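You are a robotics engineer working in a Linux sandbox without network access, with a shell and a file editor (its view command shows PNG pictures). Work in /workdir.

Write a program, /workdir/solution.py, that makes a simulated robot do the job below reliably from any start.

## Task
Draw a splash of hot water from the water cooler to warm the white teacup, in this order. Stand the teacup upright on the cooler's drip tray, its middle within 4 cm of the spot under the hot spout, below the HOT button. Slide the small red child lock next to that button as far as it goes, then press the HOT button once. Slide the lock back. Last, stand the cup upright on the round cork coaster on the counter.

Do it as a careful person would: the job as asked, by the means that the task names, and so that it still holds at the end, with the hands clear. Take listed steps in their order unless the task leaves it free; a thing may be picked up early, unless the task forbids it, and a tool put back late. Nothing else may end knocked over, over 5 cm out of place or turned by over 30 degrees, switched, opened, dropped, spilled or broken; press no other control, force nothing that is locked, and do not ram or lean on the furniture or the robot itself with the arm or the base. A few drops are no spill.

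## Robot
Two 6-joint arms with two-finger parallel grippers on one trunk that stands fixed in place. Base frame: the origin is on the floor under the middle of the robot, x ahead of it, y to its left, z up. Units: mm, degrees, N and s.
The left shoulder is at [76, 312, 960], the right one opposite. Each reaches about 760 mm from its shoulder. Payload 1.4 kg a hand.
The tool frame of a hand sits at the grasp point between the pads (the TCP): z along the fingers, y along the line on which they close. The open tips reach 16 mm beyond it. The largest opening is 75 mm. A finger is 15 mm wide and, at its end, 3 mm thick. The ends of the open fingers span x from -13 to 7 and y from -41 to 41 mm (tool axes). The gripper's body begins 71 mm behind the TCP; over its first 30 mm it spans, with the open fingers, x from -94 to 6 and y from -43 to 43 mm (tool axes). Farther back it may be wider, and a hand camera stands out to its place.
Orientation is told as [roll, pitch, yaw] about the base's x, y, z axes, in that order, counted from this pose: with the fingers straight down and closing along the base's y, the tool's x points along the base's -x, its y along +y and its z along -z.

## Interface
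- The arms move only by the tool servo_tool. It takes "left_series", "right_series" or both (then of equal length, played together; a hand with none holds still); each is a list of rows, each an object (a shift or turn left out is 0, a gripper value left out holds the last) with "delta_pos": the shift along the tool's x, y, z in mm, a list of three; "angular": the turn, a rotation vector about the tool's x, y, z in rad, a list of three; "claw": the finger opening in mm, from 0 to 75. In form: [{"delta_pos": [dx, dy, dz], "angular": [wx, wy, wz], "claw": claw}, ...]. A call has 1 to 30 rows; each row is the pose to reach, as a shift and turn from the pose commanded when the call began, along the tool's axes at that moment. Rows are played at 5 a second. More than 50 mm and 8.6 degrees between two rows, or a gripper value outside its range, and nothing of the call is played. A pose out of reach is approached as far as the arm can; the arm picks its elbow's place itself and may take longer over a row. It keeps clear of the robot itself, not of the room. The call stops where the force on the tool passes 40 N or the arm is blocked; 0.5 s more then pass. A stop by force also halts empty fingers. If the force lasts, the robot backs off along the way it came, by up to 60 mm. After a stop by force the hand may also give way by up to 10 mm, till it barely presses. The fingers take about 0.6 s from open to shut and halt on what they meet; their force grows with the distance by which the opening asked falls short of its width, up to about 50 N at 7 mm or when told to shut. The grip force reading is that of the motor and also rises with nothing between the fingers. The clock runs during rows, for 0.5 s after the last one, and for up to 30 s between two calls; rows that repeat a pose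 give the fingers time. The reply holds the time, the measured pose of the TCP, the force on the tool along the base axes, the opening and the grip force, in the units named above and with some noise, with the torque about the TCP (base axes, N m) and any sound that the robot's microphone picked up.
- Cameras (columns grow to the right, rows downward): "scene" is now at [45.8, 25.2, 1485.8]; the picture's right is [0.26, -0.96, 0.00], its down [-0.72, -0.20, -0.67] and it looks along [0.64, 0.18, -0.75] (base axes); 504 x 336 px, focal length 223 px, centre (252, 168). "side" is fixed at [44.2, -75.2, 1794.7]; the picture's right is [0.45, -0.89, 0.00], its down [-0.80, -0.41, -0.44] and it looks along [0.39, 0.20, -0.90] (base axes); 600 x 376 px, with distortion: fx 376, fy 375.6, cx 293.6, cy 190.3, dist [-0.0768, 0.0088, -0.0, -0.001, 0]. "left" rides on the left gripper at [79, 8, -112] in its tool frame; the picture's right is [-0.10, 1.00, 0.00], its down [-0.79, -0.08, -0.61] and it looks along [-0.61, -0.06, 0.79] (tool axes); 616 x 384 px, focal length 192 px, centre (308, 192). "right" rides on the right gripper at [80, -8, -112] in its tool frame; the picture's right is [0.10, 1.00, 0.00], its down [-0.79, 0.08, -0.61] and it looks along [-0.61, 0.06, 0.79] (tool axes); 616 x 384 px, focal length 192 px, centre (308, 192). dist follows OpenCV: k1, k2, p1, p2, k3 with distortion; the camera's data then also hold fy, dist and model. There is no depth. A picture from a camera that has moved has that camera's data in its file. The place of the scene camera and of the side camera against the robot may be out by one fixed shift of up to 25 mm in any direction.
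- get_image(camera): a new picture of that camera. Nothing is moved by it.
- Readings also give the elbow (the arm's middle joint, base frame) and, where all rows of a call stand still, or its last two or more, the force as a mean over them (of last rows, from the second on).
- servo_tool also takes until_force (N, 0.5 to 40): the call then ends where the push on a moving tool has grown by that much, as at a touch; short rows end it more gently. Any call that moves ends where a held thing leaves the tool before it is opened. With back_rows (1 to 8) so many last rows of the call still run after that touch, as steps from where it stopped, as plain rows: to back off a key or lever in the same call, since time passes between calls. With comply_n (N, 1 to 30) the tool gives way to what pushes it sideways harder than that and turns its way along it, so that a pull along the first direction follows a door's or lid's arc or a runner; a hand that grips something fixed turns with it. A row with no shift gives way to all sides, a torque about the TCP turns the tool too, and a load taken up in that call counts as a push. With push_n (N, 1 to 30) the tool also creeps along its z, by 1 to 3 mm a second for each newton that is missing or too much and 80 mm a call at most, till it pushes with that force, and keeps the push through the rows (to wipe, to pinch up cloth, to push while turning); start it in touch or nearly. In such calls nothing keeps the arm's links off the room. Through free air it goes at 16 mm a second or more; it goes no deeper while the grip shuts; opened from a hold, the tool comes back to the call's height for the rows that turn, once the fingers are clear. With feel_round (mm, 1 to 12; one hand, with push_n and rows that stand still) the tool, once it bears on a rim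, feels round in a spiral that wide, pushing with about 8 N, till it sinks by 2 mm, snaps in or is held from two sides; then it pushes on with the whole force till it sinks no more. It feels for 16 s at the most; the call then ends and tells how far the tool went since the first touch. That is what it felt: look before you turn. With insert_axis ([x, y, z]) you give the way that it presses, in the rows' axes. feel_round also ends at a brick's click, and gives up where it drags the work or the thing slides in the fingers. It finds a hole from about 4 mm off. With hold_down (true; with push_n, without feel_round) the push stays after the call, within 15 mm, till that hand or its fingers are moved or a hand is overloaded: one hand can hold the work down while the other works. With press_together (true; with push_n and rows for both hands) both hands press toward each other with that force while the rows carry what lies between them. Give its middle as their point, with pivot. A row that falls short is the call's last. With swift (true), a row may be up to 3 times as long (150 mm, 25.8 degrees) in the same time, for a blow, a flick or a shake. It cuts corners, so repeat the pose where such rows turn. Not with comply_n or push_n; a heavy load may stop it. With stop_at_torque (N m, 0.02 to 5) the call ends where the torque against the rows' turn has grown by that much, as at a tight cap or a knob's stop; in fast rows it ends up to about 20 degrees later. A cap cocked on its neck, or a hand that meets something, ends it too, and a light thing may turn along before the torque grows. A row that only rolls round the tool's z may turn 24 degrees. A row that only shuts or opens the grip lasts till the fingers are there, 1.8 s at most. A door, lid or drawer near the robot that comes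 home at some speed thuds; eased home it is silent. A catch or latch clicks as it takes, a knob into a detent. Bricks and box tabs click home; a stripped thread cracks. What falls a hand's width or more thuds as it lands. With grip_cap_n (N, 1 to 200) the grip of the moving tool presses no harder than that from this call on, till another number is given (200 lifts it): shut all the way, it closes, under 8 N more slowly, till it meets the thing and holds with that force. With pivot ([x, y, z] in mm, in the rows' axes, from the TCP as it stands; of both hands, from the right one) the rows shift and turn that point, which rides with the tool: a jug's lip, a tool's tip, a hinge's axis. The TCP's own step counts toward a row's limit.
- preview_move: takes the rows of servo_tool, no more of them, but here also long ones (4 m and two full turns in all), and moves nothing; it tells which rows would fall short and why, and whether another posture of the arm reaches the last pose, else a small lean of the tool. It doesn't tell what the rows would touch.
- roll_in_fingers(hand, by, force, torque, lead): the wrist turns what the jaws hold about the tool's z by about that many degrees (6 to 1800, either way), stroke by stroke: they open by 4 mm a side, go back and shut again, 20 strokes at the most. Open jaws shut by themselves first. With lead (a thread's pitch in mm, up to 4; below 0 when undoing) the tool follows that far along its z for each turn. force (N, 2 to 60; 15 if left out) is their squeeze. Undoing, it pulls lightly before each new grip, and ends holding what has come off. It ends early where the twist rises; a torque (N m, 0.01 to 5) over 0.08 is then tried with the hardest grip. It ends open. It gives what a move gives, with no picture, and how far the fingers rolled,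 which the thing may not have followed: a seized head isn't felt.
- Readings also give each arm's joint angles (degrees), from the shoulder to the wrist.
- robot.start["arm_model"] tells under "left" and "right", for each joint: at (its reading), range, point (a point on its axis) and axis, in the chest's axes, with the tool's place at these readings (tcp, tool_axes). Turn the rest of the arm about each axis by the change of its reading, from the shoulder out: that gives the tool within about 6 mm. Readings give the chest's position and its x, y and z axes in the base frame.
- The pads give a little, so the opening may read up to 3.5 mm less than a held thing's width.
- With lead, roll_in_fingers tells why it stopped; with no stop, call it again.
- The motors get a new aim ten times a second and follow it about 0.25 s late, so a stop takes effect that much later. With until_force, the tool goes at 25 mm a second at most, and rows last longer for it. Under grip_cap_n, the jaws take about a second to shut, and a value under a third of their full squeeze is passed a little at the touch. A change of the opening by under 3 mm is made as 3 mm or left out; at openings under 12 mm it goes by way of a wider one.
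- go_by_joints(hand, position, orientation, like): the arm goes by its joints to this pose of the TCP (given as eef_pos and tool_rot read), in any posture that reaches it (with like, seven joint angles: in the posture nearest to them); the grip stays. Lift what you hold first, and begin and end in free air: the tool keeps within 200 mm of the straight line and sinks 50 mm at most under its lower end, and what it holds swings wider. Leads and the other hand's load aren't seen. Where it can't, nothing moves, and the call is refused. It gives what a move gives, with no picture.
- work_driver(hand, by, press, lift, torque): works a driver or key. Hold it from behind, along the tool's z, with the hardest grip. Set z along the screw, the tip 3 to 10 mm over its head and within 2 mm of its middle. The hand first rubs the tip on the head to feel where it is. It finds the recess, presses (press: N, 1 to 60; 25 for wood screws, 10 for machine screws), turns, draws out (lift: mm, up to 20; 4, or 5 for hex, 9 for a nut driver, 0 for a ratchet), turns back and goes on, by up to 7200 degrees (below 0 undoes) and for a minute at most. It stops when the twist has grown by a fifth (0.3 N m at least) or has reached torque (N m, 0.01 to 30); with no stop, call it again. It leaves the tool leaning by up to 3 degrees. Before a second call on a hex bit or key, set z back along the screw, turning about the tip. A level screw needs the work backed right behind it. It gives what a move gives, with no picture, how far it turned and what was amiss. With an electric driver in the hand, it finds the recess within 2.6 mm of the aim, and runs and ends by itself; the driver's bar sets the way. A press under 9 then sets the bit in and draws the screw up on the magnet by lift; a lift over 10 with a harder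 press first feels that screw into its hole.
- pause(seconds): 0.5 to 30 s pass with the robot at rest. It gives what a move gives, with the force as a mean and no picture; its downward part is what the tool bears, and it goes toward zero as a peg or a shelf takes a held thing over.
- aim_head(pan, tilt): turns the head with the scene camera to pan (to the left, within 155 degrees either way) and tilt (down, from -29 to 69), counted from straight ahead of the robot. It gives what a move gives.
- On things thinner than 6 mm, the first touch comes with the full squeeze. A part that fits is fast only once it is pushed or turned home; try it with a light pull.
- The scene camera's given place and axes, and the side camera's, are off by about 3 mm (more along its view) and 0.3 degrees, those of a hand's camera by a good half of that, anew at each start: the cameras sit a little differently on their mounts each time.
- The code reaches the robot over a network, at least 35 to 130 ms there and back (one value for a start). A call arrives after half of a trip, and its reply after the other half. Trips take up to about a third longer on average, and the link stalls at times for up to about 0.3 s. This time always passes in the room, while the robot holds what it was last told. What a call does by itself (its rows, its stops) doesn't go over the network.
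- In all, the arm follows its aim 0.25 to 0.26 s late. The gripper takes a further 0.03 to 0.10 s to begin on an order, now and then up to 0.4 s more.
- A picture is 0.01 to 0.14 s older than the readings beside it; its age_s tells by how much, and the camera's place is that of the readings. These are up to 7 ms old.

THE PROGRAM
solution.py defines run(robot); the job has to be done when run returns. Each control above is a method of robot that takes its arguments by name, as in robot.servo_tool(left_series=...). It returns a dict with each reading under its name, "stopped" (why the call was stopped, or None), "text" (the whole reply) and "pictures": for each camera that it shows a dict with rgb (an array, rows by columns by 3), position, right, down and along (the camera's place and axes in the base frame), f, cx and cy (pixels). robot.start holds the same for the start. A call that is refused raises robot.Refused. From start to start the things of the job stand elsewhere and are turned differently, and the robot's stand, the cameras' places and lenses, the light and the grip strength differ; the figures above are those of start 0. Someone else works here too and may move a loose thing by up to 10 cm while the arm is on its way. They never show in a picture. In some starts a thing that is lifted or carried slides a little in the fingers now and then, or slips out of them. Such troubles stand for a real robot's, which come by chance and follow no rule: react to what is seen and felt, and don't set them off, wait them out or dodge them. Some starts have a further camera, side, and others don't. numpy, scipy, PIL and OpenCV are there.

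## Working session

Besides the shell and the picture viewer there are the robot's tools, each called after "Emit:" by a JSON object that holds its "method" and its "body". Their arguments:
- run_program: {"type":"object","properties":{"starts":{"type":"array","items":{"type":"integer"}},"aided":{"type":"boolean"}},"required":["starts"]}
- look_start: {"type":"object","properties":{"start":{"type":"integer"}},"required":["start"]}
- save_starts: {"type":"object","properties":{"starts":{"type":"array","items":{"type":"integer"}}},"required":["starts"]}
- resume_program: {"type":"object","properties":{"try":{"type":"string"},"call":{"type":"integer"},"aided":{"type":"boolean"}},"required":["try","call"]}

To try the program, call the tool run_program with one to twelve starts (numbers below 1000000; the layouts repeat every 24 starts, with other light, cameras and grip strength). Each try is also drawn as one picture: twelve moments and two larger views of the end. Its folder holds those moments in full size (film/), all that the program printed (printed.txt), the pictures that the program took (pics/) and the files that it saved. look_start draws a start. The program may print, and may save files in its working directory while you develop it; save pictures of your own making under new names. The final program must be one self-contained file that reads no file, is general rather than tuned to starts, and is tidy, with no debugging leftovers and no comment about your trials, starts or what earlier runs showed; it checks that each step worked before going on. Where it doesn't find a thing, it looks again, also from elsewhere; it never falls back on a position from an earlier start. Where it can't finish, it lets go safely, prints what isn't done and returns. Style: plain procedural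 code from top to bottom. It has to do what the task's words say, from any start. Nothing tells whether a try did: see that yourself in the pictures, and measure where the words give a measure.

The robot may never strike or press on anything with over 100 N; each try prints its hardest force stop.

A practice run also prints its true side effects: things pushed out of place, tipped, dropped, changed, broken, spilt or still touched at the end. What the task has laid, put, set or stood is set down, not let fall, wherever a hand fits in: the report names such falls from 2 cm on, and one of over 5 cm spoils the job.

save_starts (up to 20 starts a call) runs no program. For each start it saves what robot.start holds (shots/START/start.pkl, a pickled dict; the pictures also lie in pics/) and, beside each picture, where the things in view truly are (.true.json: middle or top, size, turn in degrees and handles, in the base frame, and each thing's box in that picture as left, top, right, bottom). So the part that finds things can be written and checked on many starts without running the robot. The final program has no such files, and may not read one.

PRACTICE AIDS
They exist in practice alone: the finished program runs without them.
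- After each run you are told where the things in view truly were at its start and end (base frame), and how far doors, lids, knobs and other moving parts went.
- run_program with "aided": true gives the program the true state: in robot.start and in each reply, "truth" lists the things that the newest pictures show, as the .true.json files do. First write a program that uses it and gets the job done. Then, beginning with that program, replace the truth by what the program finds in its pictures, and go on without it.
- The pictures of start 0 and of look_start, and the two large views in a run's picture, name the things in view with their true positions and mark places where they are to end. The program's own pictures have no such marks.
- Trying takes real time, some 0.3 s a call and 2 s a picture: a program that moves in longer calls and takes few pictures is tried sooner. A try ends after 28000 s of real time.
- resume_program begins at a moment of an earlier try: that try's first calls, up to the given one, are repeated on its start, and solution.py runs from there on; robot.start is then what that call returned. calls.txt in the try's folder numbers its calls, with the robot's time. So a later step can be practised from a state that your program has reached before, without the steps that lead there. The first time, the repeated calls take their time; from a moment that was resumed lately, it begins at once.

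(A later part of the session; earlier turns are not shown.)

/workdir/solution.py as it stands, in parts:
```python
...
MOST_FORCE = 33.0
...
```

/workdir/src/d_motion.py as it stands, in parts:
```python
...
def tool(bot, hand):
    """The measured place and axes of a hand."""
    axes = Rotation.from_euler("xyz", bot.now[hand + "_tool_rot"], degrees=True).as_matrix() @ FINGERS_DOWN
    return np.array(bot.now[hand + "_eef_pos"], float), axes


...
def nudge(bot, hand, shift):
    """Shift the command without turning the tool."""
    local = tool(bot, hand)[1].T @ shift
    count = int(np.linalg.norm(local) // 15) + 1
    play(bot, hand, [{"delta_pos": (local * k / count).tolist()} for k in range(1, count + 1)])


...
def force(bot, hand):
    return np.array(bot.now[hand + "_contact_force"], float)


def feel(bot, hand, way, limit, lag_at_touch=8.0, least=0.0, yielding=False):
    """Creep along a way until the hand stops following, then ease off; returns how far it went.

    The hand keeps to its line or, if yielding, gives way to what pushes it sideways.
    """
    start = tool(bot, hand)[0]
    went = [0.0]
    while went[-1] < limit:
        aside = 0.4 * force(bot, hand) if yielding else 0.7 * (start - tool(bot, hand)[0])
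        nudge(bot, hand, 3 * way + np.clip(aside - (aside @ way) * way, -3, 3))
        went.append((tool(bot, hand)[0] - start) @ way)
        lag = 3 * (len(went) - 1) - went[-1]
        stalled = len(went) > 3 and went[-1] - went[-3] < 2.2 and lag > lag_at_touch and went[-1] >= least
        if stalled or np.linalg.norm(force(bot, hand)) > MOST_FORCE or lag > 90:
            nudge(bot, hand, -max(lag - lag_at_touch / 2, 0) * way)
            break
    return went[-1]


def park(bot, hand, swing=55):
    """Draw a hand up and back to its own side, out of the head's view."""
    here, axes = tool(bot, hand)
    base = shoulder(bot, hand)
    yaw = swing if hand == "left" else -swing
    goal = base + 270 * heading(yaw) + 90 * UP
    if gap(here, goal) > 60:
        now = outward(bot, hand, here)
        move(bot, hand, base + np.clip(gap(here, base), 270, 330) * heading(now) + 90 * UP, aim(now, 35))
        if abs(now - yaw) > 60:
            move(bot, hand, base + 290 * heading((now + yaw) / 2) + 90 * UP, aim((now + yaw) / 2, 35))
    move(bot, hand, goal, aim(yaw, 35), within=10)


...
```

```bash
cd /workdir && cat src/b_vision.py src/c_vision2.py; cat dev/mk.sh dev/wrap.py dev/h2.py
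```

```text
# ---------------------------------------------------------------- pictures

def camera_axes(pic):
    return np.column_stack([pic["right"], pic["down"], pic["along"]])


def project(pic, points):
    local = (points - pic["position"]) @ camera_axes(pic)
    return local[..., :2] / np.maximum(local[..., 2:], 1.0) * pic["f"] + [pic["cx"], pic["cy"]]


def sight_line(pic, pixel):
    return unit(camera_axes(pic) @ np.r_[(pixel - [pic["cx"], pic["cy"]]) / pic["f"], 1.0])


def sample(image, pixels):
    """The image's channels at these pixels, NaN outside it."""
    at = [pixels[..., 1], pixels[..., 0]]
    return np.stack([map_coordinates(image[..., k], at, order=1, cval=np.nan)
                     for k in range(image.shape[2])], -1)


def colour_cues(rgb):
    """Brightness, yellowness and redness, scaled so that 1 is a clear difference."""
    total = rgb.sum(-1, keepdims=True) + 30
    return np.concatenate([np.log(total) * CONTRAST[0, 0], rgb @ CONTRAST[:, 1:] / total], -1)


def unlikeness(own, other):
    """How much a colour differs from a thing's own, where 1 is a clear difference."""
    return np.linalg.norm((other - own) @ CONTRAST, axis=-1) / (own.sum(-1) + 30)


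def likely_places(pic, shape, tops, colour_fits):
    """The places where the colour is even within a round thing's outline and steps across it, best first."""
    depth, radius = np.array(shape).T
    sights = tops - depth.max() / 3 * UP - pic["position"]
    distance = np.linalg.norm(sights, axis=1)[:, None, None]
    across = unit(np.cross(sights, UP))
    ways = heading(np.arange(7.5, 360, 15)) @ np.stack([across, unit(np.cross(sights, across)), sights], 1)
    normals = ways - 40 * sights[:, None] / distance ** 2
    flat = normals * [1, 1, 0]
    ring = (radius * np.linalg.norm(flat, axis=2)[..., None] - depth * normals[..., 2:]).argmax(2)
    edge = tops[:, None] + radius[ring, None] * unit(flat) - depth[ring, None] * UP
    margin = np.maximum(4.5, 1.6 * distance / pic["f"])
    inner, outer = (sample(pic["soft"], project(pic, edge + k * margin * ways)) for k in (-1, 1))
    grain = np.concatenate([sample(pic["grain"], project(pic, edge - k * margin * ways)) for k in (2.5, 4.5)], 1)

    def share(values, full, unseen):
        return np.nan_to_num(np.minimum(values / full, 1), nan=unseen).mean(1)

    score = (share(unlikeness(inner, outer), 1.1, 0.5) - share(unlikeness(inner, np.roll(inner, 1, 1)), 1.5, 0.8) / 2
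             - share(grain[..., 0], 0.3, 0.8) / 4)
    score[~colour_fits(*np.median(np.nan_to_num(colour_cues(inner) - colour_cues(outer)), axis=1).T)] = 0
    found = []
    while len(found) < 8 and score.max() > 0.25:
        best = score.argmax()
        found.append(tops[best])
        score[np.linalg.norm(tops - tops[best], axis=1) < 20] = 0
    return found


def posed(pose, points):
    """Points of a thing whose pose is its top's middle and its lean about x and y."""
    return points @ turn([pose[3], pose[4], 0]).T + pose[:3]


def solid(shape):
    return np.vstack([radius * heading(np.arange(0, 360, 3.0)) - depth * UP for depth, radius in shape])


def outline(pic, pose, body):
    """Points spread evenly along a body's outline, and their outward normals in the picture."""
    pixels = project(pic, posed(pose, body))
    corners = cv2.convexHull(pixels.astype(np.float32), returnPoints=False)[:, 0]
    corners = np.r_[corners, corners[0]]
    run = np.r_[0, np.cumsum(np.linalg.norm(np.diff(pixels[corners], axis=0), axis=1))]
    stops = np.linspace(0, run[-1], 90, endpoint=False)
    points = np.column_stack([np.interp(stops, run, body[corners, k]) for k in range(3)])
    edge = project(pic, posed(pose, points))
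    normals = unit(np.roll(edge, -1, 0) - np.roll(edge, 1, 0))[:, ::-1] * [1, -1]
    return points, normals * np.sign(np.sum(normals * (edge - edge.mean(0))))


def colour_edges(pic, pixels, normals, reach):
    """Where the colour steps along each normal, and how clearly (0 to 1)."""
    offsets = np.linspace(-2 * reach, 2 * reach, 49)
    strips = sample(pic["soft"], pixels[:, None] + offsets[:, None] * normals[:, None])
    unlike = unlikeness(strips[:, 2:12].mean(1, keepdims=True), strips)
    level = np.clip(np.median(unlike[:, 34:], axis=1, keepdims=True), 0.8, 6)
    total = np.cumsum(np.minimum(unlike / level, 1), axis=1)
    rise = np.nan_to_num(total[:, 16:] - 2 * total[:, 8:-8] + total[:, :-16]) / 8
    shift = offsets[8:-8][rise.argmax(1)] + reach / 24
    return pixels + normals * shift[:, None], np.clip((rise.max(1) - 0.25) / 0.4, 0, 1)


def near_lip(pic, pose, reach, width):
    """The bright line of the cup's near rim: model points, normals, pixels and clearness."""
    points = 41.5 * heading(bearing(pic["position"] - pose[:3]) + np.linspace(-50, 50, 25))
    pixels = project(pic, posed(pose, points))
    normals = unit(np.gradient(pixels, axis=0))[:, ::-1] * [1, -1]
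    offsets = np.linspace(-reach, reach, 25)
    below, on, above = (sample(pic["cues"], pixels[:, None] + (offsets + side)[:, None] * normals[:, None])[..., 0]
                        for side in (-width, 0, width))
    ridge = np.nan_to_num(on - np.maximum(below, above))
    return points, normals, pixels + normals * offsets[ridge.argmax(1)][:, None], np.clip(ridge.max(1) / 0.15, 0, 1)


def step(pic, pixels, others):
    return np.nan_to_num(unlikeness(sample(pic["soft"], pixels), sample(pic["soft"], others)))


def crispness(pic, pixels, normals, width):
    """Near 1 where the colour steps across a line but not along its inner side, near 0 in clutter."""
    inner, along = pixels - 3 * width * normals, width * normals[:, ::-1] * [1, -1]
    across = step(pic, pixels - width * normals, pixels + width * normals)
    lengthwise = step(pic, inner - along, inner + along)
    return (across - lengthwise) / (across + lengthwise + 0.1)


def fit_round(pic, shape, top, height, height_doubt):
    """Fit an upright round thing to its outline; the fit's quality is above 1 where it is plain to see."""
    body = solid(shape)
    middle = np.r_[top[:2], height, 0, 0]
    slack = np.r_[200, 200, height_doubt, [7 * pic["lean_doubt"]] * 2]
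    pose = np.clip(np.r_[top, 0, 0], middle - 0.9 * slack, middle + 0.9 * slack)
    scale = pic["f"] / np.linalg.norm(top - pic["position"])
    for search in (8, 5, 3, 3):
        reach = max(search * scale, 2.5)
        points, normals = outline(pic, pose, body)
        seen, weight = colour_edges(pic, project(pic, posed(pose, points)), normals, reach)
        parts = [(points, normals, seen, weight * np.where(points[:, 2] < -45, 0.5, 1))]
        if shape is CUP:
            parts.append(near_lip(pic, pose, reach, max(2.5 * scale, 1.5)))
        points, normals, seen, weight = map(np.concatenate, zip(*parts))

        def misses(pose):
            return np.sum((project(pic, posed(pose, points)) - seen) * normals, axis=1)

        def costs(pose):
            off = misses(pose) / max(reach / 5, 0.6)
            return np.r_[np.sign(off) * np.sqrt(weight * np.log1p(off ** 2)), pose[3:] / pic["lean_doubt"]]

        pose = least_squares(costs, pose, bounds=(middle - slack, middle + slack)).x
    width = max(1.5 * scale, 1.0)
    share = np.mean((np.abs(misses(pose)) < width) & (weight > 0.3))
    points, normals = outline(pic, pose, body)
    pixels = project(pic, posed(pose, points))
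    inner, outer = (sample(pic["cues"], pixels + k * width * normals) for k in (-3, 3))
    return SimpleNamespace(top=pose[:3], pose=pose, quality=share + crispness(pic, pixels, normals, width).mean(),
                           contrast=np.median(np.nan_to_num(inner - outer), axis=0))


def find_round(pic, shape, tops, height_doubt, colour_fits):
    """The best fit of a round thing with its top near one of these places, or None."""
    fits = [fit_round(pic, shape, top, np.median(tops[:, 2]), height_doubt)
            for top in likely_places(pic, shape, tops, colour_fits)]
    return max((fit for fit in fits if fit.quality > 0.8 and colour_fits(*fit.contrast)),
               key=lambda fit: fit.quality, default=None)


def find_cup(pic, rims, height_doubt):
    return find_round(pic, CUP, rims, height_doubt,
                      lambda bright, yellow, red: (bright > -1.4) & (yellow < 0.5) | (bright > 2))


def find_coaster(pic, tops, height_doubt):
    return find_round(pic, COASTER, tops, height_doubt,
                      lambda bright, yellow, red: (bright > -1.2) & (yellow > 1.0) & (red < 0.7 * yellow))


def stands_on_cork(pic, cup):
    """Whether the ground in front of the cup's foot and to both sides of it is yellower than that farther out."""
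    ways = heading(bearing(pic["position"] - cup.top) + np.linspace(-75, 75, 45))
    near, far = (sample(pic["cues"], project(pic, posed(cup.pose, radius * ways - CUP_HEIGHT * UP)))[:, 1]
                 for radius in (27, 75))
    return np.median(near.reshape(3, -1), axis=1).min() > np.nanmedian(far) + 2.0


def swing_in_grip(pic, here, axes):
    """Degrees by which the cup has swung down about the hold on its handle, for a hand in this pose."""
    quality, swing = 0.55, 0.0
    for angle in range(0, 61, 10):
        frame = aim(0, HANDLE_TILT + angle) @ axes.T
        turned = {key: frame @ pic[key] for key in ("right", "down", "along")}
        fit = fit_round(dict(pic, position=frame @ (pic["position"] - here) + HANDLE_GRASP, **turned),
                        CUP, np.zeros(3), 0, 10)
        if fit.quality > quality:
            seen, usual = (foot - HANDLE_GRASP for foot in (posed(fit.pose, -CUP_HEIGHT * UP), -CUP_HEIGHT * UP))
            quality, swing = fit.quality, angle + bearing(usual[::2]) - bearing(seen[::2])
    return swing


def handle_evidence(pic, cup):
    """For each of HEADINGS, how much speaks for the handle pointing that way; 0 where it would be hidden."""
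    depth, radius = np.array(CUP_HANDLE).T
    loop = np.vstack([np.column_stack([radius, side + 0 * radius, -depth]) for side in (-5, 5)])
    body = cv2.convexHull(project(pic, posed(cup.pose, solid(CUP) * [1.04, 1.04, 1])).astype(np.float32))
    lip = np.nanmedian(sample(pic["cues"], project(pic, posed(cup.pose, 41.5 * heading(HEADINGS)))), axis=0)
    width = max(1.5 * pic["f"] / np.linalg.norm(cup.top - pic["position"]), 1.0)
    toward = heading(bearing(pic["position"] - cup.top))
    evidence = []
    for angle in HEADINGS:
        points, normals = outline(pic, cup.pose, loop @ yawed(angle).T)
        pixels = project(pic, posed(cup.pose, points))
        beside = np.array([cv2.pointPolygonTest(body, pixel, False) < 0 for pixel in pixels.tolist()])
        visible = (beside | (points @ toward > 40)) & (gap(points, UP) > 48)
        crisp = np.mean([crispness(pic, pixels + k * width * normals, normals, width) for k in (-1, 0, 1)], axis=0)
        unlike = np.linalg.norm(sample(pic["cues"], pixels - 2 * width * normals) - lip, axis=1)
        evidence.append(np.nansum((crisp - np.minimum(unlike / 7, 0.3))[visible]))
    return gaussian_filter1d(evidence, 0.8, mode="wrap")


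def likeliest_heading(evidence):
    """The heading with the most evidence, and whether it is well ahead of all others."""
    best = HEADINGS[evidence.argmax()]
    return best, evidence.max() - evidence[np.abs(wrap(HEADINGS - best)) > 25].max() > 4


def blobs(mask, least):
    """Middle and area of each patch in a mask, lettering filled in."""
    contours = cv2.findContours(mask.astype(np.uint8), cv2.RETR_EXTERNAL, cv2.CHAIN_APPROX_SIMPLE)[0]
    moments = [cv2.moments(cv2.convexHull(contour)) for contour in contours]
    found = [(np.array([m["m10"], m["m01"]]) / m["m00"], m["m00"]) for m in moments if m["m00"] >= least]
    return sorted(found, key=lambda blob: -blob[1])[:40]


def cooler_points(pose, points):
    """Points of the cooler, whose pose is its place, its lean about x and y and its heading."""
    return posed(pose, points @ yawed(pose[5]).T)


def fit_cooler(pic, pixels, start, corners=None):
    """Fit the cooler's pose and the lock's slide to the lock, HOT, COLD and, if given, the grille's corners."""
    def misses(x):
        parts = np.array([LOCK + x[6] * UP, HOT, COLD])
        off = (project(pic, cooler_points(x, parts)) - pixels).ravel()
        if corners is not None:
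            off = np.r_[off, 0.6 * (project(pic, cooler_points(x, GRILLE)) - corners).ravel()]
        return off

    def doubts(x):
        return np.r_[x[3:5] / pic["lean_doubt"] / 4, (x[5] - start[5]) / 30, (x[6] - np.clip(x[6], -1, LOCK_TRAVEL + 1))]

    x = least_squares(lambda x: np.r_[misses(x), doubts(x)], start).x
    return SimpleNamespace(pose=x, pixels=pixels, slide=x[6], miss=np.abs(np.r_[misses(x), doubts(x)]).max())


def find_buttons(pic):
    """The cooler by its small red lock, red HOT and blue COLD button in a row, or None."""
    r, g, b = cv2.split(pic["rgb"].astype(np.float32))
    reds = blobs((r > 1.8 * g) & (r > 1.6 * b) & (r > 70) & (b > 0.7 * g), 8)
    blues = blobs((b > 1.7 * r) & (b > 1.2 * g) & (b > 90), 15)
    fits = []
    for lock, hot, cold in product(reds, reds, blues):
        span = cold[0] - hot[0]
        along, aside = np.array([span, span[::-1] * [1, -1]]) @ (lock[0] - hot[0]) / (span @ span + 1)
        if not (-0.9 < along < -0.25 and abs(aside) < 0.3 and 0.02 < hot[1] / (span @ span) < 0.25
                and 0.15 < lock[1] / hot[1] < 1.0 and 0.35 < cold[1] / hot[1] < 2.8):
            continue
        sight = sight_line(pic, hot[0])
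        distance = 120 / np.linalg.norm(sight - sight_line(pic, cold[0]))
        fit = fit_cooler(pic, np.array([lock[0], hot[0], cold[0]]),
                         np.r_[pic["position"] + distance * sight, 0, 0, bearing(sight), 0])
        if fit.miss < 2.5 and abs(fit.pose[2] - WORKTOP_HEIGHT) < 150:
            fits.append(fit)
    return min(fits, key=lambda fit: fit.miss, default=None)


def find_grille(pic, buttons):
    """The cooler fitted to its buttons and to the bright bars of its drip tray, or None."""
    expected = project(pic, cooler_points(buttons.pose, GRILLE))
    pitch = int(np.linalg.norm(expected[0] - expected[3]) / 13) | 1
    grey = cv2.GaussianBlur(pic["rgb"].min(2), (0, 0), 0.6)
    bars = cv2.morphologyEx(grey, cv2.MORPH_TOPHAT, np.ones((1, pitch), np.uint8))
    region = cv2.fillConvexPoly(np.zeros_like(grey), expected.astype(np.int32), 1)
    region = cv2.dilate(region, np.ones((51, 51), np.uint8)) > 0
    if not region.any():
        return None
    mask = ((bars > 0.35 * np.percentile(bars[region], 97)) & region).astype(np.uint8)
    mask = cv2.morphologyEx(mask, cv2.MORPH_CLOSE, np.ones((1, pitch + 2), np.uint8))
    mask = cv2.morphologyEx(mask, cv2.MORPH_OPEN, np.ones((5, 5), np.uint8))
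    contours = cv2.findContours(mask, cv2.RETR_EXTERNAL, cv2.CHAIN_APPROX_NONE)[0]
    if not contours:
        return None
    hull = cv2.convexHull(max(contours, key=cv2.contourArea)).astype(np.float32)
    if len(hull) < 4:
        return None
    corners = cv2.approxPolyN(hull, 4).reshape(4, 2)
    apart = np.linalg.norm((expected - expected.mean(0))[:, None] - (corners - corners.mean(0)), axis=2)
    fit = fit_cooler(pic, buttons.pixels, buttons.pose, corners[apart.argmin(1)])
    return fit if fit.miss < 3.0 else None


def find_counter(pic):
    """The coaster and the places of the worktop round it, each with its distance from an edge, or None."""
    step = 8
    places = grid(np.array([400.0, 0, WORKTOP_HEIGHT]), 800, step)
    coaster = find_coaster(pic, places[(places[:, 0] > 100) & (gap(places, UP) < 950)] + COASTER_HEIGHT * UP, 0.1)
    if coaster is None or coaster.quality < 1.3:
        return None
    cues = sample(pic["cues"], project(pic, places))
    near = gap(places, coaster.top)
    off = cues - np.nanmedian(cues[(near > 55) & (near < 100)], axis=0)
    alike = (off[:, 0] > -1.3) & (np.abs(off[:, 2]) < 1.5) | (near < 50)
    size = round(len(places) ** 0.5)
    mask = cv2.medianBlur(alike.reshape(size, size).astype(np.uint8), 5)
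    mask = cv2.morphologyEx(mask, cv2.MORPH_OPEN, cv2.getStructuringElement(cv2.MORPH_ELLIPSE, (7, 7)))
    labels = cv2.connectedComponents(mask)[1]
    top = labels == labels.flat[near.argmin()]
    top = distance_transform_edt(distance_transform_edt(~top) * step <= 120) * step > 120
    room = distance_transform_edt(top) * step
    return SimpleNamespace(coaster=coaster.top, places=places[top.ravel()], room=room[top])


cd /workdir; cat src/a_head.py src/b_vision.py src/c_vision2.py src/d_motion.py src/e_task.py > solution.py
if [ "$1" != final ]; then cat dev/wrap.py >> solution.py; fi
python -m pyflakes solution.py 2>/dev/null; python -c "import ast;ast.parse(open('solution.py').read())"; wc -l solution.py


# ---- development logging
import pickle, inspect, traceback
_run = run
class Spy:
    def __init__(s, r):
        s.r = r; s.start = r.start; s.Refused = r.Refused; s.log = []; s.last = dict(r.start); s.calls = []
    def __getattr__(s, name):
        f = getattr(s.r, name)
        def g(**kw):
            rep = f(**kw); s.last.update({k: v for k, v in rep.items() if k != 'pictures'})
            tag = '/'.join(fr.function for fr in inspect.stack(0)[1:9][::-1] if fr.function not in ('run', '_run', 'g', 'look', 'succeeds', 'play', 'picture', '<module>'))
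            if name == 'get_image':
                s.log.append(dict(tag=tag, cam=kw['camera'], rep=rep, call=len(s.calls) + 1, last={k: v for k, v in s.last.items() if k not in ('pictures', 'text')}))
            s.calls.append(dict(name=name, tag=tag, kw=kw, rep={k: v for k, v in rep.items() if k != 'pictures'}))
            return rep
        return g
def run(robot):
    np.set_printoptions(precision=1, suppress=True)
    spy = Spy(robot)
    _look = close_look
    def look(bot, hand, finder, guess, viewpoint, what):
        f = _look(bot, hand, finder, guess, viewpoint, what); spy.log[-1]['found'] = dict(pose=f.pose, quality=f.quality, place=f.place, what=what, guess=guess); return f
    globals()['close_look'] = look
    try:
        _run(spy)
    except Exception:
        print(traceback.format_exc()[-350:])
    finally:
        pickle.dump(spy.log, open('log.pkl', 'wb')); pickle.dump(spy.calls, open('calls.pkl', 'wb'))

_take = take_handle
def take_handle(bot, hand, rim, yaw, look_from):
    rim = _take(bot, hand, rim, yaw, look_from)
    play(bot, hand, [{"claw": 0}] * 3, grip_cap_n=7)
    play(bot, hand, [{"claw": 0}] * 2, grip_cap_n=200)
    return rim
_swing = swing_in_grip
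def swing_in_grip(*a):
    s = _swing(*a); print(round(s), end=' '); return s
```

```bash
cd /workdir && cat dev/an2.py dev/tr.py; ls runs | tail -20
```

```text
import sys,pickle,glob,numpy as np
np.set_printoptions(precision=0,suppress=True,linewidth=170)
for run in sorted(sum((glob.glob('runs/'+q) for q in sys.argv[1].split(',')),[])):
    C=pickle.load(open(run+'/calls.pkl','rb'));L=pickle.load(open(run+'/log.pkl','rb'));o=[]
    def T(rep): return {t['name']:t for t in rep.get('truth',[])}
    for e in L:
        t=T(e['rep']);f=e.get('found')
        if e['tag']=='cup_to_tray/close_look' and f:
            o.append(f"tray true{np.array(t['teacup']['centre'])[:2]-t['tray under the hot spout']['top'][:2]} seen{(f['place']-f['guess'])[:2]}")
        if e['tag']=='cup_to_coaster/close_look' and f:
            o.append(f"coaster true{np.array(t['teacup']['centre'])[:2]-t['cork coaster']['centre'][:2]} seen{(f['place']-f['guess'])[:2]}")
    rel=[(T(a['rep']).get('teacup',{}).get('tilt')) for a,b in zip(C,C[1:]) if b['tag'].endswith('set_down/grip')]
    hard=[l for l in C[-1]['rep']['text'].split('\n') if 'hardest' in l]
    F=max(round(np.linalg.norm(c['rep'][h+'_contact_force'])) for c in C if c['name']=='servo_tool' for h in('left','right') if h+'_series' in c['kw'])
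    print(run[5:].replace('start',''),*o,'tilt@release',rel,'F',F,'clicks',sum('click' in str(c['rep'].get('heard')) for c in C),hard[0][-5:] if hard else '')
import sys,pickle,numpy as np
C=pickle.load(open('runs/'+sys.argv[1]+'/calls.pkl','rb'));a,b=int(sys.argv[2]),int(sys.argv[3]) if len(sys.argv)>3 else 10**6
if a<0:a+=len(C)
for i,c in enumerate(C):
    if not a<=i+1<=b: continue
    r=c['rep'];t='/'.join(c['tag'].split('/')[-2:]);T={x['name']:x for x in r.get('truth',[])}
    tr=' '.join(f"{k[:3]}{np.round(T[k]['centre']).astype(int).tolist()} y{T[k].get('yaw',0):.0f} t{T[k].get('tilt',0):.0f}" for k in('teacup','cork coaster') if k in T)
    if c['name']!='servo_tool': print(i+1,c['name'],t,tr);continue
    k=[k for k in c['kw'] if 'series' in k][0];h=k.split('_')[0]
    print(i+1,h[0],t,len(c['kw'][k]),*np.round(r[h+'_eef_pos']).astype(int),'F',*np.round(r[h+'_contact_force']).astype(int),'o',r[h+'_opening'],tr,r.get('heard') or '',(r['stopped'] or '')[:60])
017_start101
017_start102
017_start103
017_start116
017_start95
017_start96
017_start97
017_start98
017_start99
018_start97
019_start97
020_start121
020_start122
020_start140
021_start97
022_start122
022_start123
022_start140
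023_start123
023_start124
```

```bash
cd /workdir && python dev/an2.py '022*,023*'; python dev/tr.py 023_start123 1 400 | grep -n "set_down\|feel\|leave_cup" | head -70
```

```text
022_122 tray true[-20.  -2.] seen[-5.  2.] coaster true[-3.  2.] seen[ 8. 11.] tilt@release [4, 1, 21, 1, 4] F 16 clicks 3 
022_123 tray true[-40.  -8.] seen[-20.  -5.] tray true[-23.  -1.] seen[-4.  1.] coaster true[-23. -19.] seen[-14. -11.] tilt@release [3, 28, 16, 22, 20] F 17 clicks 3 
022_140 tray true[-15.  19.] seen[-4.  5.] coaster true[-9. -7.] seen[ 3. -3.] tilt@release [0, 10, 16] F 22 clicks 3 
023_123 tray true[-55. -10.] seen[-37.  -9.] tray true[-19.  -4.] seen[-0. -2.] coaster true[-14.  -2.] seen[-3.  4.] tilt@release [2, 21, 5, 18, 17] F 17 clicks 3 
023_124 tray true[-46.  -4.] seen[-30.  -1.] tray true[-39.  -4.] seen[-24.  -0.] tray true[-37.  -4.] seen[-21.  -2.] tray true[-17.   1.] seen[-1.  2.] coaster true[-22.  -2.] seen[-10.  -1.] tilt@release [1, 15, 14, 14, 1, 1, 17] F 20 clicks 3 
39:39 l set_down/move 27 403 273 988 F -7 -3 -6 o 4.4 tea[361, 247, 964] y-126 t2 cor[455, 441, 913] y176 t0  
40:40 l set_down/move 1 399 271 988 F -5 -2 -5 o 4.4 tea[356, 245, 966] y-127 t1 cor[455, 441, 913] y176 t0  
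41:41 l set_down/nudge 1 402 271 986 F 0 0 -1 o 4.4 tea[359, 245, 962] y-127 t2 cor[455, 441, 913] y176 t0  
42:42 l feel/nudge 1 400 270 981 F 1 2 0 o 4.4 tea[358, 244, 958] y-127 t2 cor[455, 441, 913] y176 t0  
43:43 l feel/nudge 1 400 270 978 F 2 0 0 o 4.4 tea[358, 244, 955] y-127 t2 cor[455, 441, 913] y176 t0  
44:44 l feel/nudge 1 402 270 976 F 0 0 0 o 4.4 tea[360, 245, 953] y-127 t2 cor[455, 441, 913] y176 t0  
45:45 l feel/nudge 1 402 270 974 F 0 0 0 o 4.4 tea[359, 245, 951] y-127 t2 cor[455, 441, 913] y176 t0  
46:46 l feel/nudge 1 401 270 970 F 0 1 -1 o 4.4 tea[358, 244, 947] y-127 t2 cor[455, 441, 913] y176 t0  
47:47 l feel/nudge 1 402 270 968 F 0 0 0 o 4.4 tea[359, 245, 945] y-127 t2 cor[455, 441, 913] y176 t0  
48:48 l feel/nudge 1 402 270 965 F 1 1 1 o 4.4 tea[359, 245, 942] y-127 t2 cor[455, 441, 913] y176 t0  
49:49 l feel/nudge 1 402 271 965 F 2 1 3 o 4.4 tea[359, 245, 942] y-127 t2 cor[455, 441, 913] y176 t0  
50:50 l feel/nudge 1 402 270 965 F 4 2 6 o 4.4 tea[359, 245, 942] y-127 t2 cor[455, 441, 913] y176 t0  
51:51 l feel/nudge 1 402 271 964 F 4 3 7 o 4.4 tea[359, 245, 942] y-127 t2 cor[455, 441, 913] y176 t0  
52:52 l feel/nudge 1 402 271 964 F -1 0 1 o 4.4 tea[359, 245, 942] y-127 t2 cor[455, 441, 913] y176 t0  
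53:53 l set_down/grip 4 400 270 962 F -2 -1 0 o 44.4 tea[360, 244, 941] y-127 t0 cor[455, 441, 913] y176 t0  
85:85 get_image leave_cup/swing_allowance tea[463, -177, 659] y179 t26 cor[455, 441, 913] y176 t0
86:86 r leave_cup/move 1 431 -182 671 F -1 0 -7 o 10.9 tea[472, -177, 665] y-180 t26 cor[455, 441, 913] y176 t0  
87:87 get_image leave_cup/swing_allowance tea[472, -177, 665] y-180 t26 cor[455, 441, 913] y176 t0
88:88 r leave_cup/move 5 518 -185 682 F -4 -1 1 o 10.9 tea[559, -182, 678] y180 t25 cor[455, 441, 913] y176 t0  
89:89 get_image leave_cup/swing_allowance tea[559, -182, 678] y180 t25 cor[455, 441, 913] y176 t0
90:90 r set_down/move 1 523 -185 682 F -4 0 3 o 10.9 tea[564, -182, 677] y180 t26 cor[455, 441, 913] y176 t0  
91:91 r set_down/move 1 519 -185 676 F -1 0 0 o 10.9 tea[560, -183, 670] y180 t26 cor[455, 441, 913] y176 t0  
92:92 r set_down/nudge 1 518 -186 668 F -2 -1 4 o 10.9 tea[559, -184, 662] y180 t27 cor[455, 441, 913] y176 t0  
93:93 r feel/nudge 1 517 -186 665 F -2 -1 1 o 10.9 tea[558, -184, 658] y180 t27 cor[455, 441, 913] y176 t0  
94:94 r feel/nudge 1 518 -187 663 F -2 0 3 o 10.9 tea[559, -184, 656] y180 t27 cor[455, 441, 913] y176 t0  
95:95 r feel/nudge 1 517 -186 660 F -2 -1 2 o 10.9 tea[559, -184, 653] y180 t27 cor[455, 441, 913] y176 t0  
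96:96 r feel/nudge 1 518 -186 656 F -2 -1 3 o 10.9 tea[559, -184, 650] y180 t27 cor[455, 441, 913] y176 t0  
97:97 r feel/nudge 1 517 -186 653 F -2 -1 3 o 10.9 tea[558, -184, 646] y179 t27 cor[455, 441, 913] y176 t0  
98:98 r feel/nudge 1 520 -186 650 F 0 0 0 o 10.9 tea[561, -183, 644] y180 t27 cor[455, 441, 913] y176 t0  
99:99 r feel/nudge 1 520 -184 649 F 1 0 2 o 10.9 tea[561, -183, 643] y180 t27 cor[455, 441, 913] y176 t0  
100:100 r feel/nudge 1 520 -185 648 F -2 -1 3 o 10.9 tea[562, -183, 643] y180 t26 cor[455, 441, 913] y176 t0  
101:101 r feel/nudge 1 521 -184 648 F -1 -1 5 o 10.9 tea[563, -183, 643] y180 t25 cor[455, 441, 913] y176 t0  
102:102 r feel/nudge 1 522 -184 647 F 0 -1 2 o 10.9 tea[564, -183, 642] y180 t25 cor[455, 441, 913] y176 t0  
103:103 r feel/nudge 1 522 -185 646 F 0 0 3 o 10.9 tea[564, -183, 642] y180 t24 cor[455, 441, 913] y176 t0  
104:104 r feel/nudge 1 522 -184 645 F 0 0 3 o 10.9 tea[564, -183, 642] y180 t24 cor[455, 441, 913] y176 t0  
105:105 r feel/nudge 1 522 -185 644 F 1 -1 4 o 10.9 tea[564, -183, 642] y180 t23 cor[455, 441, 913] y176 t0  
106:106 r feel/nudge 1 521 -184 643 F 0 0 4 o 10.9 tea[564, -183, 642] y180 t22 cor[455, 441, 913] y176 t0  
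107:107 r feel/nudge 1 521 -184 643 F 2 0 1 o 10.9 tea[564, -183, 641] y-180 t22 cor[455, 441, 913] y176 t0  
108:108 r feel/nudge 1 520 -185 642 F 1 0 2 o 10.9 tea[563, -183, 641] y-180 t21 cor[455, 441, 913] y176 t0  
109:109 r feel/nudge 1 520 -185 641 F 0 0 3 o 10.9 tea[563, -183, 641] y-180 t21 cor[455, 441, 913] y176 t0  
110:110 r feel/nudge 1 520 -186 640 F 0 1 5 o 10.9 tea[563, -183, 641] y-180 t20 cor[455, 441, 913] y176 t0  
111:111 r feel/nudge 1 520 -185 640 F 2 0 2 o 10.9 tea[563, -183, 641] y-180 t20 cor[455, 441, 913] y176 t0  
112:112 r feel/nudge 1 520 -185 639 F -1 -1 5 o 10.9 tea[563, -184, 640] y-180 t20 cor[455, 441, 913] y176 t0  
113:113 r feel/nudge 1 520 -185 638 F -3 -1 9 o 10.9 tea[563, -184, 640] y-180 t19 cor[455, 441, 913] y176 t0  
114:114 r feel/nudge 1 519 -186 637 F -1 -1 7 o 10.9 tea[563, -184, 640] y-180 t19 cor[455, 441, 913] y176 t0  
115:115 r feel/nudge 1 520 -185 636 F -2 -1 6 o 10.9 tea[563, -184, 640] y-180 t18 cor[455, 441, 913] y176 t0  
116:116 r feel/nudge 1 519 -185 634 F -3 -1 8 o 10.9 tea[563, -184, 639] y-180 t17 cor[455, 441, 913] y176 t0  
117:117 r feel/nudge 1 519 -185 634 F -4 -1 6 o 10.9 tea[563, -184, 639] y-180 t17 cor[455, 441, 913] y176 t0  
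118:118 r feel/nudge 1 519 -186 633 F -4 -1 10 o 10.9 tea[563, -184, 639] y-180 t16 cor[455, 441, 913] y176 t0  
119:119 r feel/nudge 1 520 -186 632 F -4 -1 9 o 10.9 tea[564, -184, 639] y-180 t16 cor[455, 441, 913] y176 t0  
120:120 r feel/nudge 1 520 -185 632 F -2 -2 8 o 10.9 tea[564, -184, 639] y-180 t15 cor[455, 441, 913] y176 t0  
121:121 r feel/nudge 1 520 -185 631 F -3 -1 9 o 10.9 tea[564, -184, 638] y180 t15 cor[455, 441, 913] y176 t0  
122:122 r feel/nudge 1 519 -185 630 F -2 -2 8 o 10.9 tea[563, -184, 638] y180 t14 cor[455, 441, 913] y176 t0  
123:123 r feel/nudge 1 519 -185 629 F -4 -1 10 o 10.9 tea[563, -184, 638] y180 t14 cor[455, 441, 913] y176 t0  
124:124 r feel/nudge 1 519 -185 629 F -2 -1 10 o 10.9 tea[563, -184, 638] y180 t14 cor[455, 441, 913] y176 t0  
125:125 r feel/nudge 1 519 -185 628 F -4 -1 9 o 10.9 tea[563, -184, 638] y180 t13 cor[455, 441, 913] y176 t0  
126:126 r feel/nudge 4 497 -191 641 F 2 -2 -5 o 10.9 tea[540, -191, 641] y179 t21 cor[455, 441, 913] y176 t0  
127:127 r set_down/grip 4 488 -194 633 F 2 0 -2 o 50.8 tea[530, -190, 631] y176 t0 cor[455, 441, 913] y176 t0  
128:128 r leave_cup/move 2 487 -186 646 F 2 -1 -4 o 50.8 tea[530, -190, 631] y176 t0 cor[455, 441, 913] y176 t0  
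129:129 r leave_cup/grip 4 486 -186 646 F 1 -1 -2 o 74.8 tea[530, -190, 631] y176 t0 cor[455, 441, 913] y176 t0  
165:165 get_image leave_cup/swing_allowance tea[518, -193, 651] y180 t4 cor[455, 441, 913] y176 t0
166:166 r leave_cup/move 1 473 -194 649 F 1 1 -7 o 10.9 tea[518, -192, 654] y180 t3 cor[455, 441, 913] y176 t0  
167:167 get_image leave_cup/swing_allowance tea[518, -192, 654] y180 t3 cor[455, 441, 913] y176 t0
168:168 r leave_cup/move 3 514 -184 659 F -1 0 -4 o 10.9 tea[558, -181, 660] y179 t8 cor[455, 441, 913] y176 t0  
169:169 get_image leave_cup/swing_allowance tea[558, -181, 660] y179 t8 cor[455, 441, 913] y176 t0
170:170 r set_down/move 1 519 -186 664 F -1 0 -5 o 10.9 tea[563, -183, 664] y180 t9 cor[455, 441, 913] y176 t0  
171:171 r set_down/nudge 1 524 -185 666 F -2 -1 2 o 10.9 tea[568, -182, 668] y180 t8 cor[455, 441, 913] y176 t0  
172:172 r feel/nudge 1 526 -184 665 F -2 1 1 o 10.9 tea[570, -181, 667] y180 t8 cor[455, 441, 913] y176 t0  
173:173 r feel/nudge 1 525 -185 663 F 0 1 2 o 10.9 tea[569, -182, 665] y180 t8 cor[455, 441, 913] y176 t0  
174:174 r feel/nudge 1 522 -186 658 F 0 0 1 o 10.9 tea[567, -183, 659] y180 t8 cor[455, 441, 913] y176 t0  Traceback (most recent call last):
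  File "/workdir/dev/tr.py", line 10, in <module>
    print(i+1,h[0],t,len(c['kw'][k]),*np.round(r[h+'_eef_pos']).astype(int),'F',*np.round(r[h+'_contact_force']).astype(int),'o',r[h+'_opening'],tr,r.get('heard') or '',(r['stopped'] or '')[:60])
    ~~~~~^^^^^^^^^^^^^^^^^^^^^^^^^^^^^^^^^^^^^^^^^^^^^^^^^^^^^^^^^^^^^^^^^^^^^^^^^^^^^^^^^^^^^^^^^^^^^^^^^^^^^^^^^^^^^^^^^^^^^^^^^^^^^^^^^^^^^^^^^^^^^^^^^^^^^^^^^^^^^^^^^^^^^^^^^^^^^^^^^^^^^^^^^^
BrokenPipeError: [Errno 32] Broken pipe
```

```bash
cd /workdir && cp -r src src_bak4 && python - <<'E'
p='src/d_motion.py';s=open(p).read()
old=s[s.index('    start = tool(bot, hand)[0]\n    went = [0.0]'):s.index('def park(')]
new='''    start = tool(bot, hand)[0]
    went, sent = [0.0], [np.zeros(3)]
    while went[-1] < limit:
        aside = 0.4 * force(bot, hand) if yielding else 0.7 * (start - tool(bot, hand)[0])
        sent.append(sent[-1] + 3 * way + np.clip(aside - (aside @ way) * way, -3, 3))
        nudge(bot, hand, sent[-1] - sent[-2])
        went.append((tool(bot, hand)[0] - start) @ way)
        lag = sent[-1] @ way - went[-1]
        stalled = len(went) > 3 and went[-1] - went[-3] < 2.2 and lag > lag_at_touch and went[-1] >= least
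        if stalled or np.linalg.norm(force(bot, hand)) > MOST_FORCE or lag > 90:
            eased = min(sent, key=lambda command: abs(command @ way - went[-1] - lag_at_touch / 2))
            nudge(bot, hand, eased - sent[-1])
            break
    return went[-1]


'''
s=s.replace(old,new);open(p,'w').write(s)
E
sh dev/mk.sh && cat dev/h2.py >> solution.py
```

```text
1092 solution.py
```

Emit:
{"method": "run_program", "body": {"starts": [123,124], "aided": true}}

```text
start 123: the program ran to its end; ended at 210 s after 160 calls; force stops 0; side effects: teacup tipped; teacup was dropped, not set down; picture: runs/024_start123/film.png
truly, at the start (base frame, mm): teacup middle [564.0, 272.0, 941.0], turned 6.0 degrees; tray under the hot spout top [585.0, -180.0, 600.0], turned -90.0 degrees; water cooler child lock middle [512.0, -115.0, 900.0], slid to -0.0 (shut 0.0, open 22.0); water cooler hot button middle [516.0, -180.0, 900.0], slid to -0.0 (shut 0.0, open 3.0); cork coaster middle [455.0, 441.0, 913.0], turned 176.0 degrees; water cooler cold button middle [516.0, -300.0, 900.0], slid to -0.0 (shut 0.0, open 3.0); dishwasher start button middle [316.0, 731.0, 815.0], slid to -0.0 (shut 0.0, open 3.0); water bill envelope middle [547.0, 600.0, 911.0], turned 20.0 degrees; end cabinet drawer middle [518.0, 429.0, 776.0], slid to 0.0 (shut 0.0, open 420.0); power bill envelope middle [577.0, 620.0, 914.0], turned -10.0 degrees; dishwasher cancel button middle [316.0, 801.0, 815.0], slid to -0.0 (shut 0.0, open 3.0); empty five-gallon jug middle [690.0, -250.0, 1242.0], turned 0.0 degrees
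truly, at the end (base frame, mm): teacup middle [846.0, 28.0, 29.0], turned -16.0 degrees; tray under the hot spout top [585.0, -180.0, 600.0], turned -90.0 degrees; water cooler child lock middle [512.0, -115.0, 900.0], slid to -0.0 (shut 0.0, open 22.0); water cooler hot button middle [516.0, -180.0, 900.0], slid to -0.0 (shut 0.0, open 3.0); cork coaster middle [455.0, 441.0, 913.0], turned 176.0 degrees; dishwasher start button middle [316.0, 731.0, 815.0], slid to -0.0 (shut 0.0, open 3.0); water bill envelope middle [547.0, 600.0, 911.0], turned 20.0 degrees; power bill envelope middle [577.0, 620.0, 914.0], turned -10.0 degrees; end cabinet drawer middle [518.0, 429.0, 776.0], slid to 0.0 (shut 0.0, open 420.0); water cooler cold button middle [516.0, -300.0, 900.0], slid to -0.0 (shut 0.0, open 3.0)
truly, parts that move: water cooler child lock slides from 0 (shut) to 22 (open) mm: -0 at the start, -0 to -0 on the way, -0 at the end; water cooler hot button slides from 0 (shut) to 3 (open) mm: -0 at the start, -0 to -0 on the way, -0 at the end; water cooler cold button slides from 0 (shut) to 3 (open) mm: -0 at the start, -0 to -0 on the way, -0 at the end; dishwasher start button slides from 0 (shut) to 3 (open) mm: -0 at the start, -0 to -0 on the way, -0 at the end; end cabinet drawer slides from 0 (shut) to 420 (open) mm: 0 at the start, 0 to 0 on the way, 0 at the end; dishwasher cancel button slides from 0 (shut) to 3 (open) mm: -0 at the start, -0 to -0 on the way, -0 at the end
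Trouble: the cup slipped out of the fingers.
Trouble: the upright cup by the coaster cannot be seen.
Not done: stand the cup under the hot spout; slide the child lock open; press HOT; slide the child lock back; stand the cup on the coaster

start 124: the program ran to its end; ended at 421 s after 370 calls; force stops 0; side effects: none; picture: runs/024_start124/film.png
truly, at the start (base frame, mm): teacup middle [361.0, 267.0, 941.0], turned 94.0 degrees; tray under the hot spout top [585.0, -230.0, 600.0], turned -90.0 degrees; water cooler child lock middle [512.0, -165.0, 900.0], slid to -0.0 (shut 0.0, open 22.0); water cooler hot button middle [516.0, -230.0, 900.0], slid to -0.0 (shut 0.0, open 3.0); cork coaster middle [576.0, 243.0, 913.0], turned -52.0 degrees; dishwasher start button middle [316.0, 681.0, 815.0], slid to -0.0 (shut 0.0, open 3.0); water bill envelope middle [568.0, 550.0, 911.0], turned 20.0 degrees; dishwasher cancel button middle [316.0, 751.0, 815.0], slid to -0.0 (shut 0.0, open 3.0); end cabinet drawer middle [518.0, 379.0, 776.0], slid to 0.0 (shut 0.0, open 420.0); power bill envelope middle [598.0, 570.0, 914.0], turned -10.0 degrees; empty five-gallon jug middle [690.0, -300.0, 1242.0], turned 0.0 degrees
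truly, at the end (base frame, mm): teacup middle [556.0, 240.0, 947.0], turned 178.0 degrees; tray under the hot spout top [585.0, -230.0, 600.0], turned -90.0 degrees; water cooler child lock middle [512.0, -165.0, 900.0], slid to -0.0 (shut 0.0, open 22.0); water cooler hot button middle [516.0, -230.0, 900.0], slid to -0.0 (shut 0.0, open 3.0); cork coaster middle [577.0, 243.0, 913.0], turned -52.0 degrees; dishwasher start button middle [316.0, 681.0, 815.0], slid to -0.0 (shut 0.0, open 3.0); dishwasher cancel button middle [316.0, 751.0, 815.0], slid to -0.0 (shut 0.0, open 3.0); water cooler cold button middle [516.0, -350.0, 900.0], slid to -0.0 (shut 0.0, open 3.0); water bill envelope middle [568.0, 550.0, 911.0], turned 20.0 degrees; power bill envelope middle [598.0, 570.0, 914.0], turned -10.0 degrees; end cabinet drawer middle [518.0, 379.0, 776.0], slid to 0.0 (shut 0.0, open 420.0)
truly, parts that move: water cooler child lock slides from 0 (shut) to 22 (open) mm: -0 at the start, -0 to 22 on the way, -0 at the end; water cooler hot button slides from 0 (shut) to 3 (open) mm: -0 at the start, -0 to 3 on the way, -0 at the end; dishwasher start button slides from 0 (shut) to 3 (open) mm: -0 at the start, -0 to -0 on the way, -0 at the end; dishwasher cancel button slides from 0 (shut) to 3 (open) mm: -0 at the start, -0 to -0 on the way, -0 at the end; end cabinet drawer slides from 0 (shut) to 420 (open) mm: 0 at the start, 0 to 0 on the way, 0 at the end; water cooler cold button slides from 0 (shut) to 3 (open) mm: -0 at the start, -0 to -0 on the way, -0 at the end; water cooler door turns from 0 (shut) to 100 (open) degrees: 0 at the start, 0 to 0 on the way, 0 at the end
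11 11 12 14 12 11 22 24 29 Done: the cup stands on the coaster with its splash of hot water.
```

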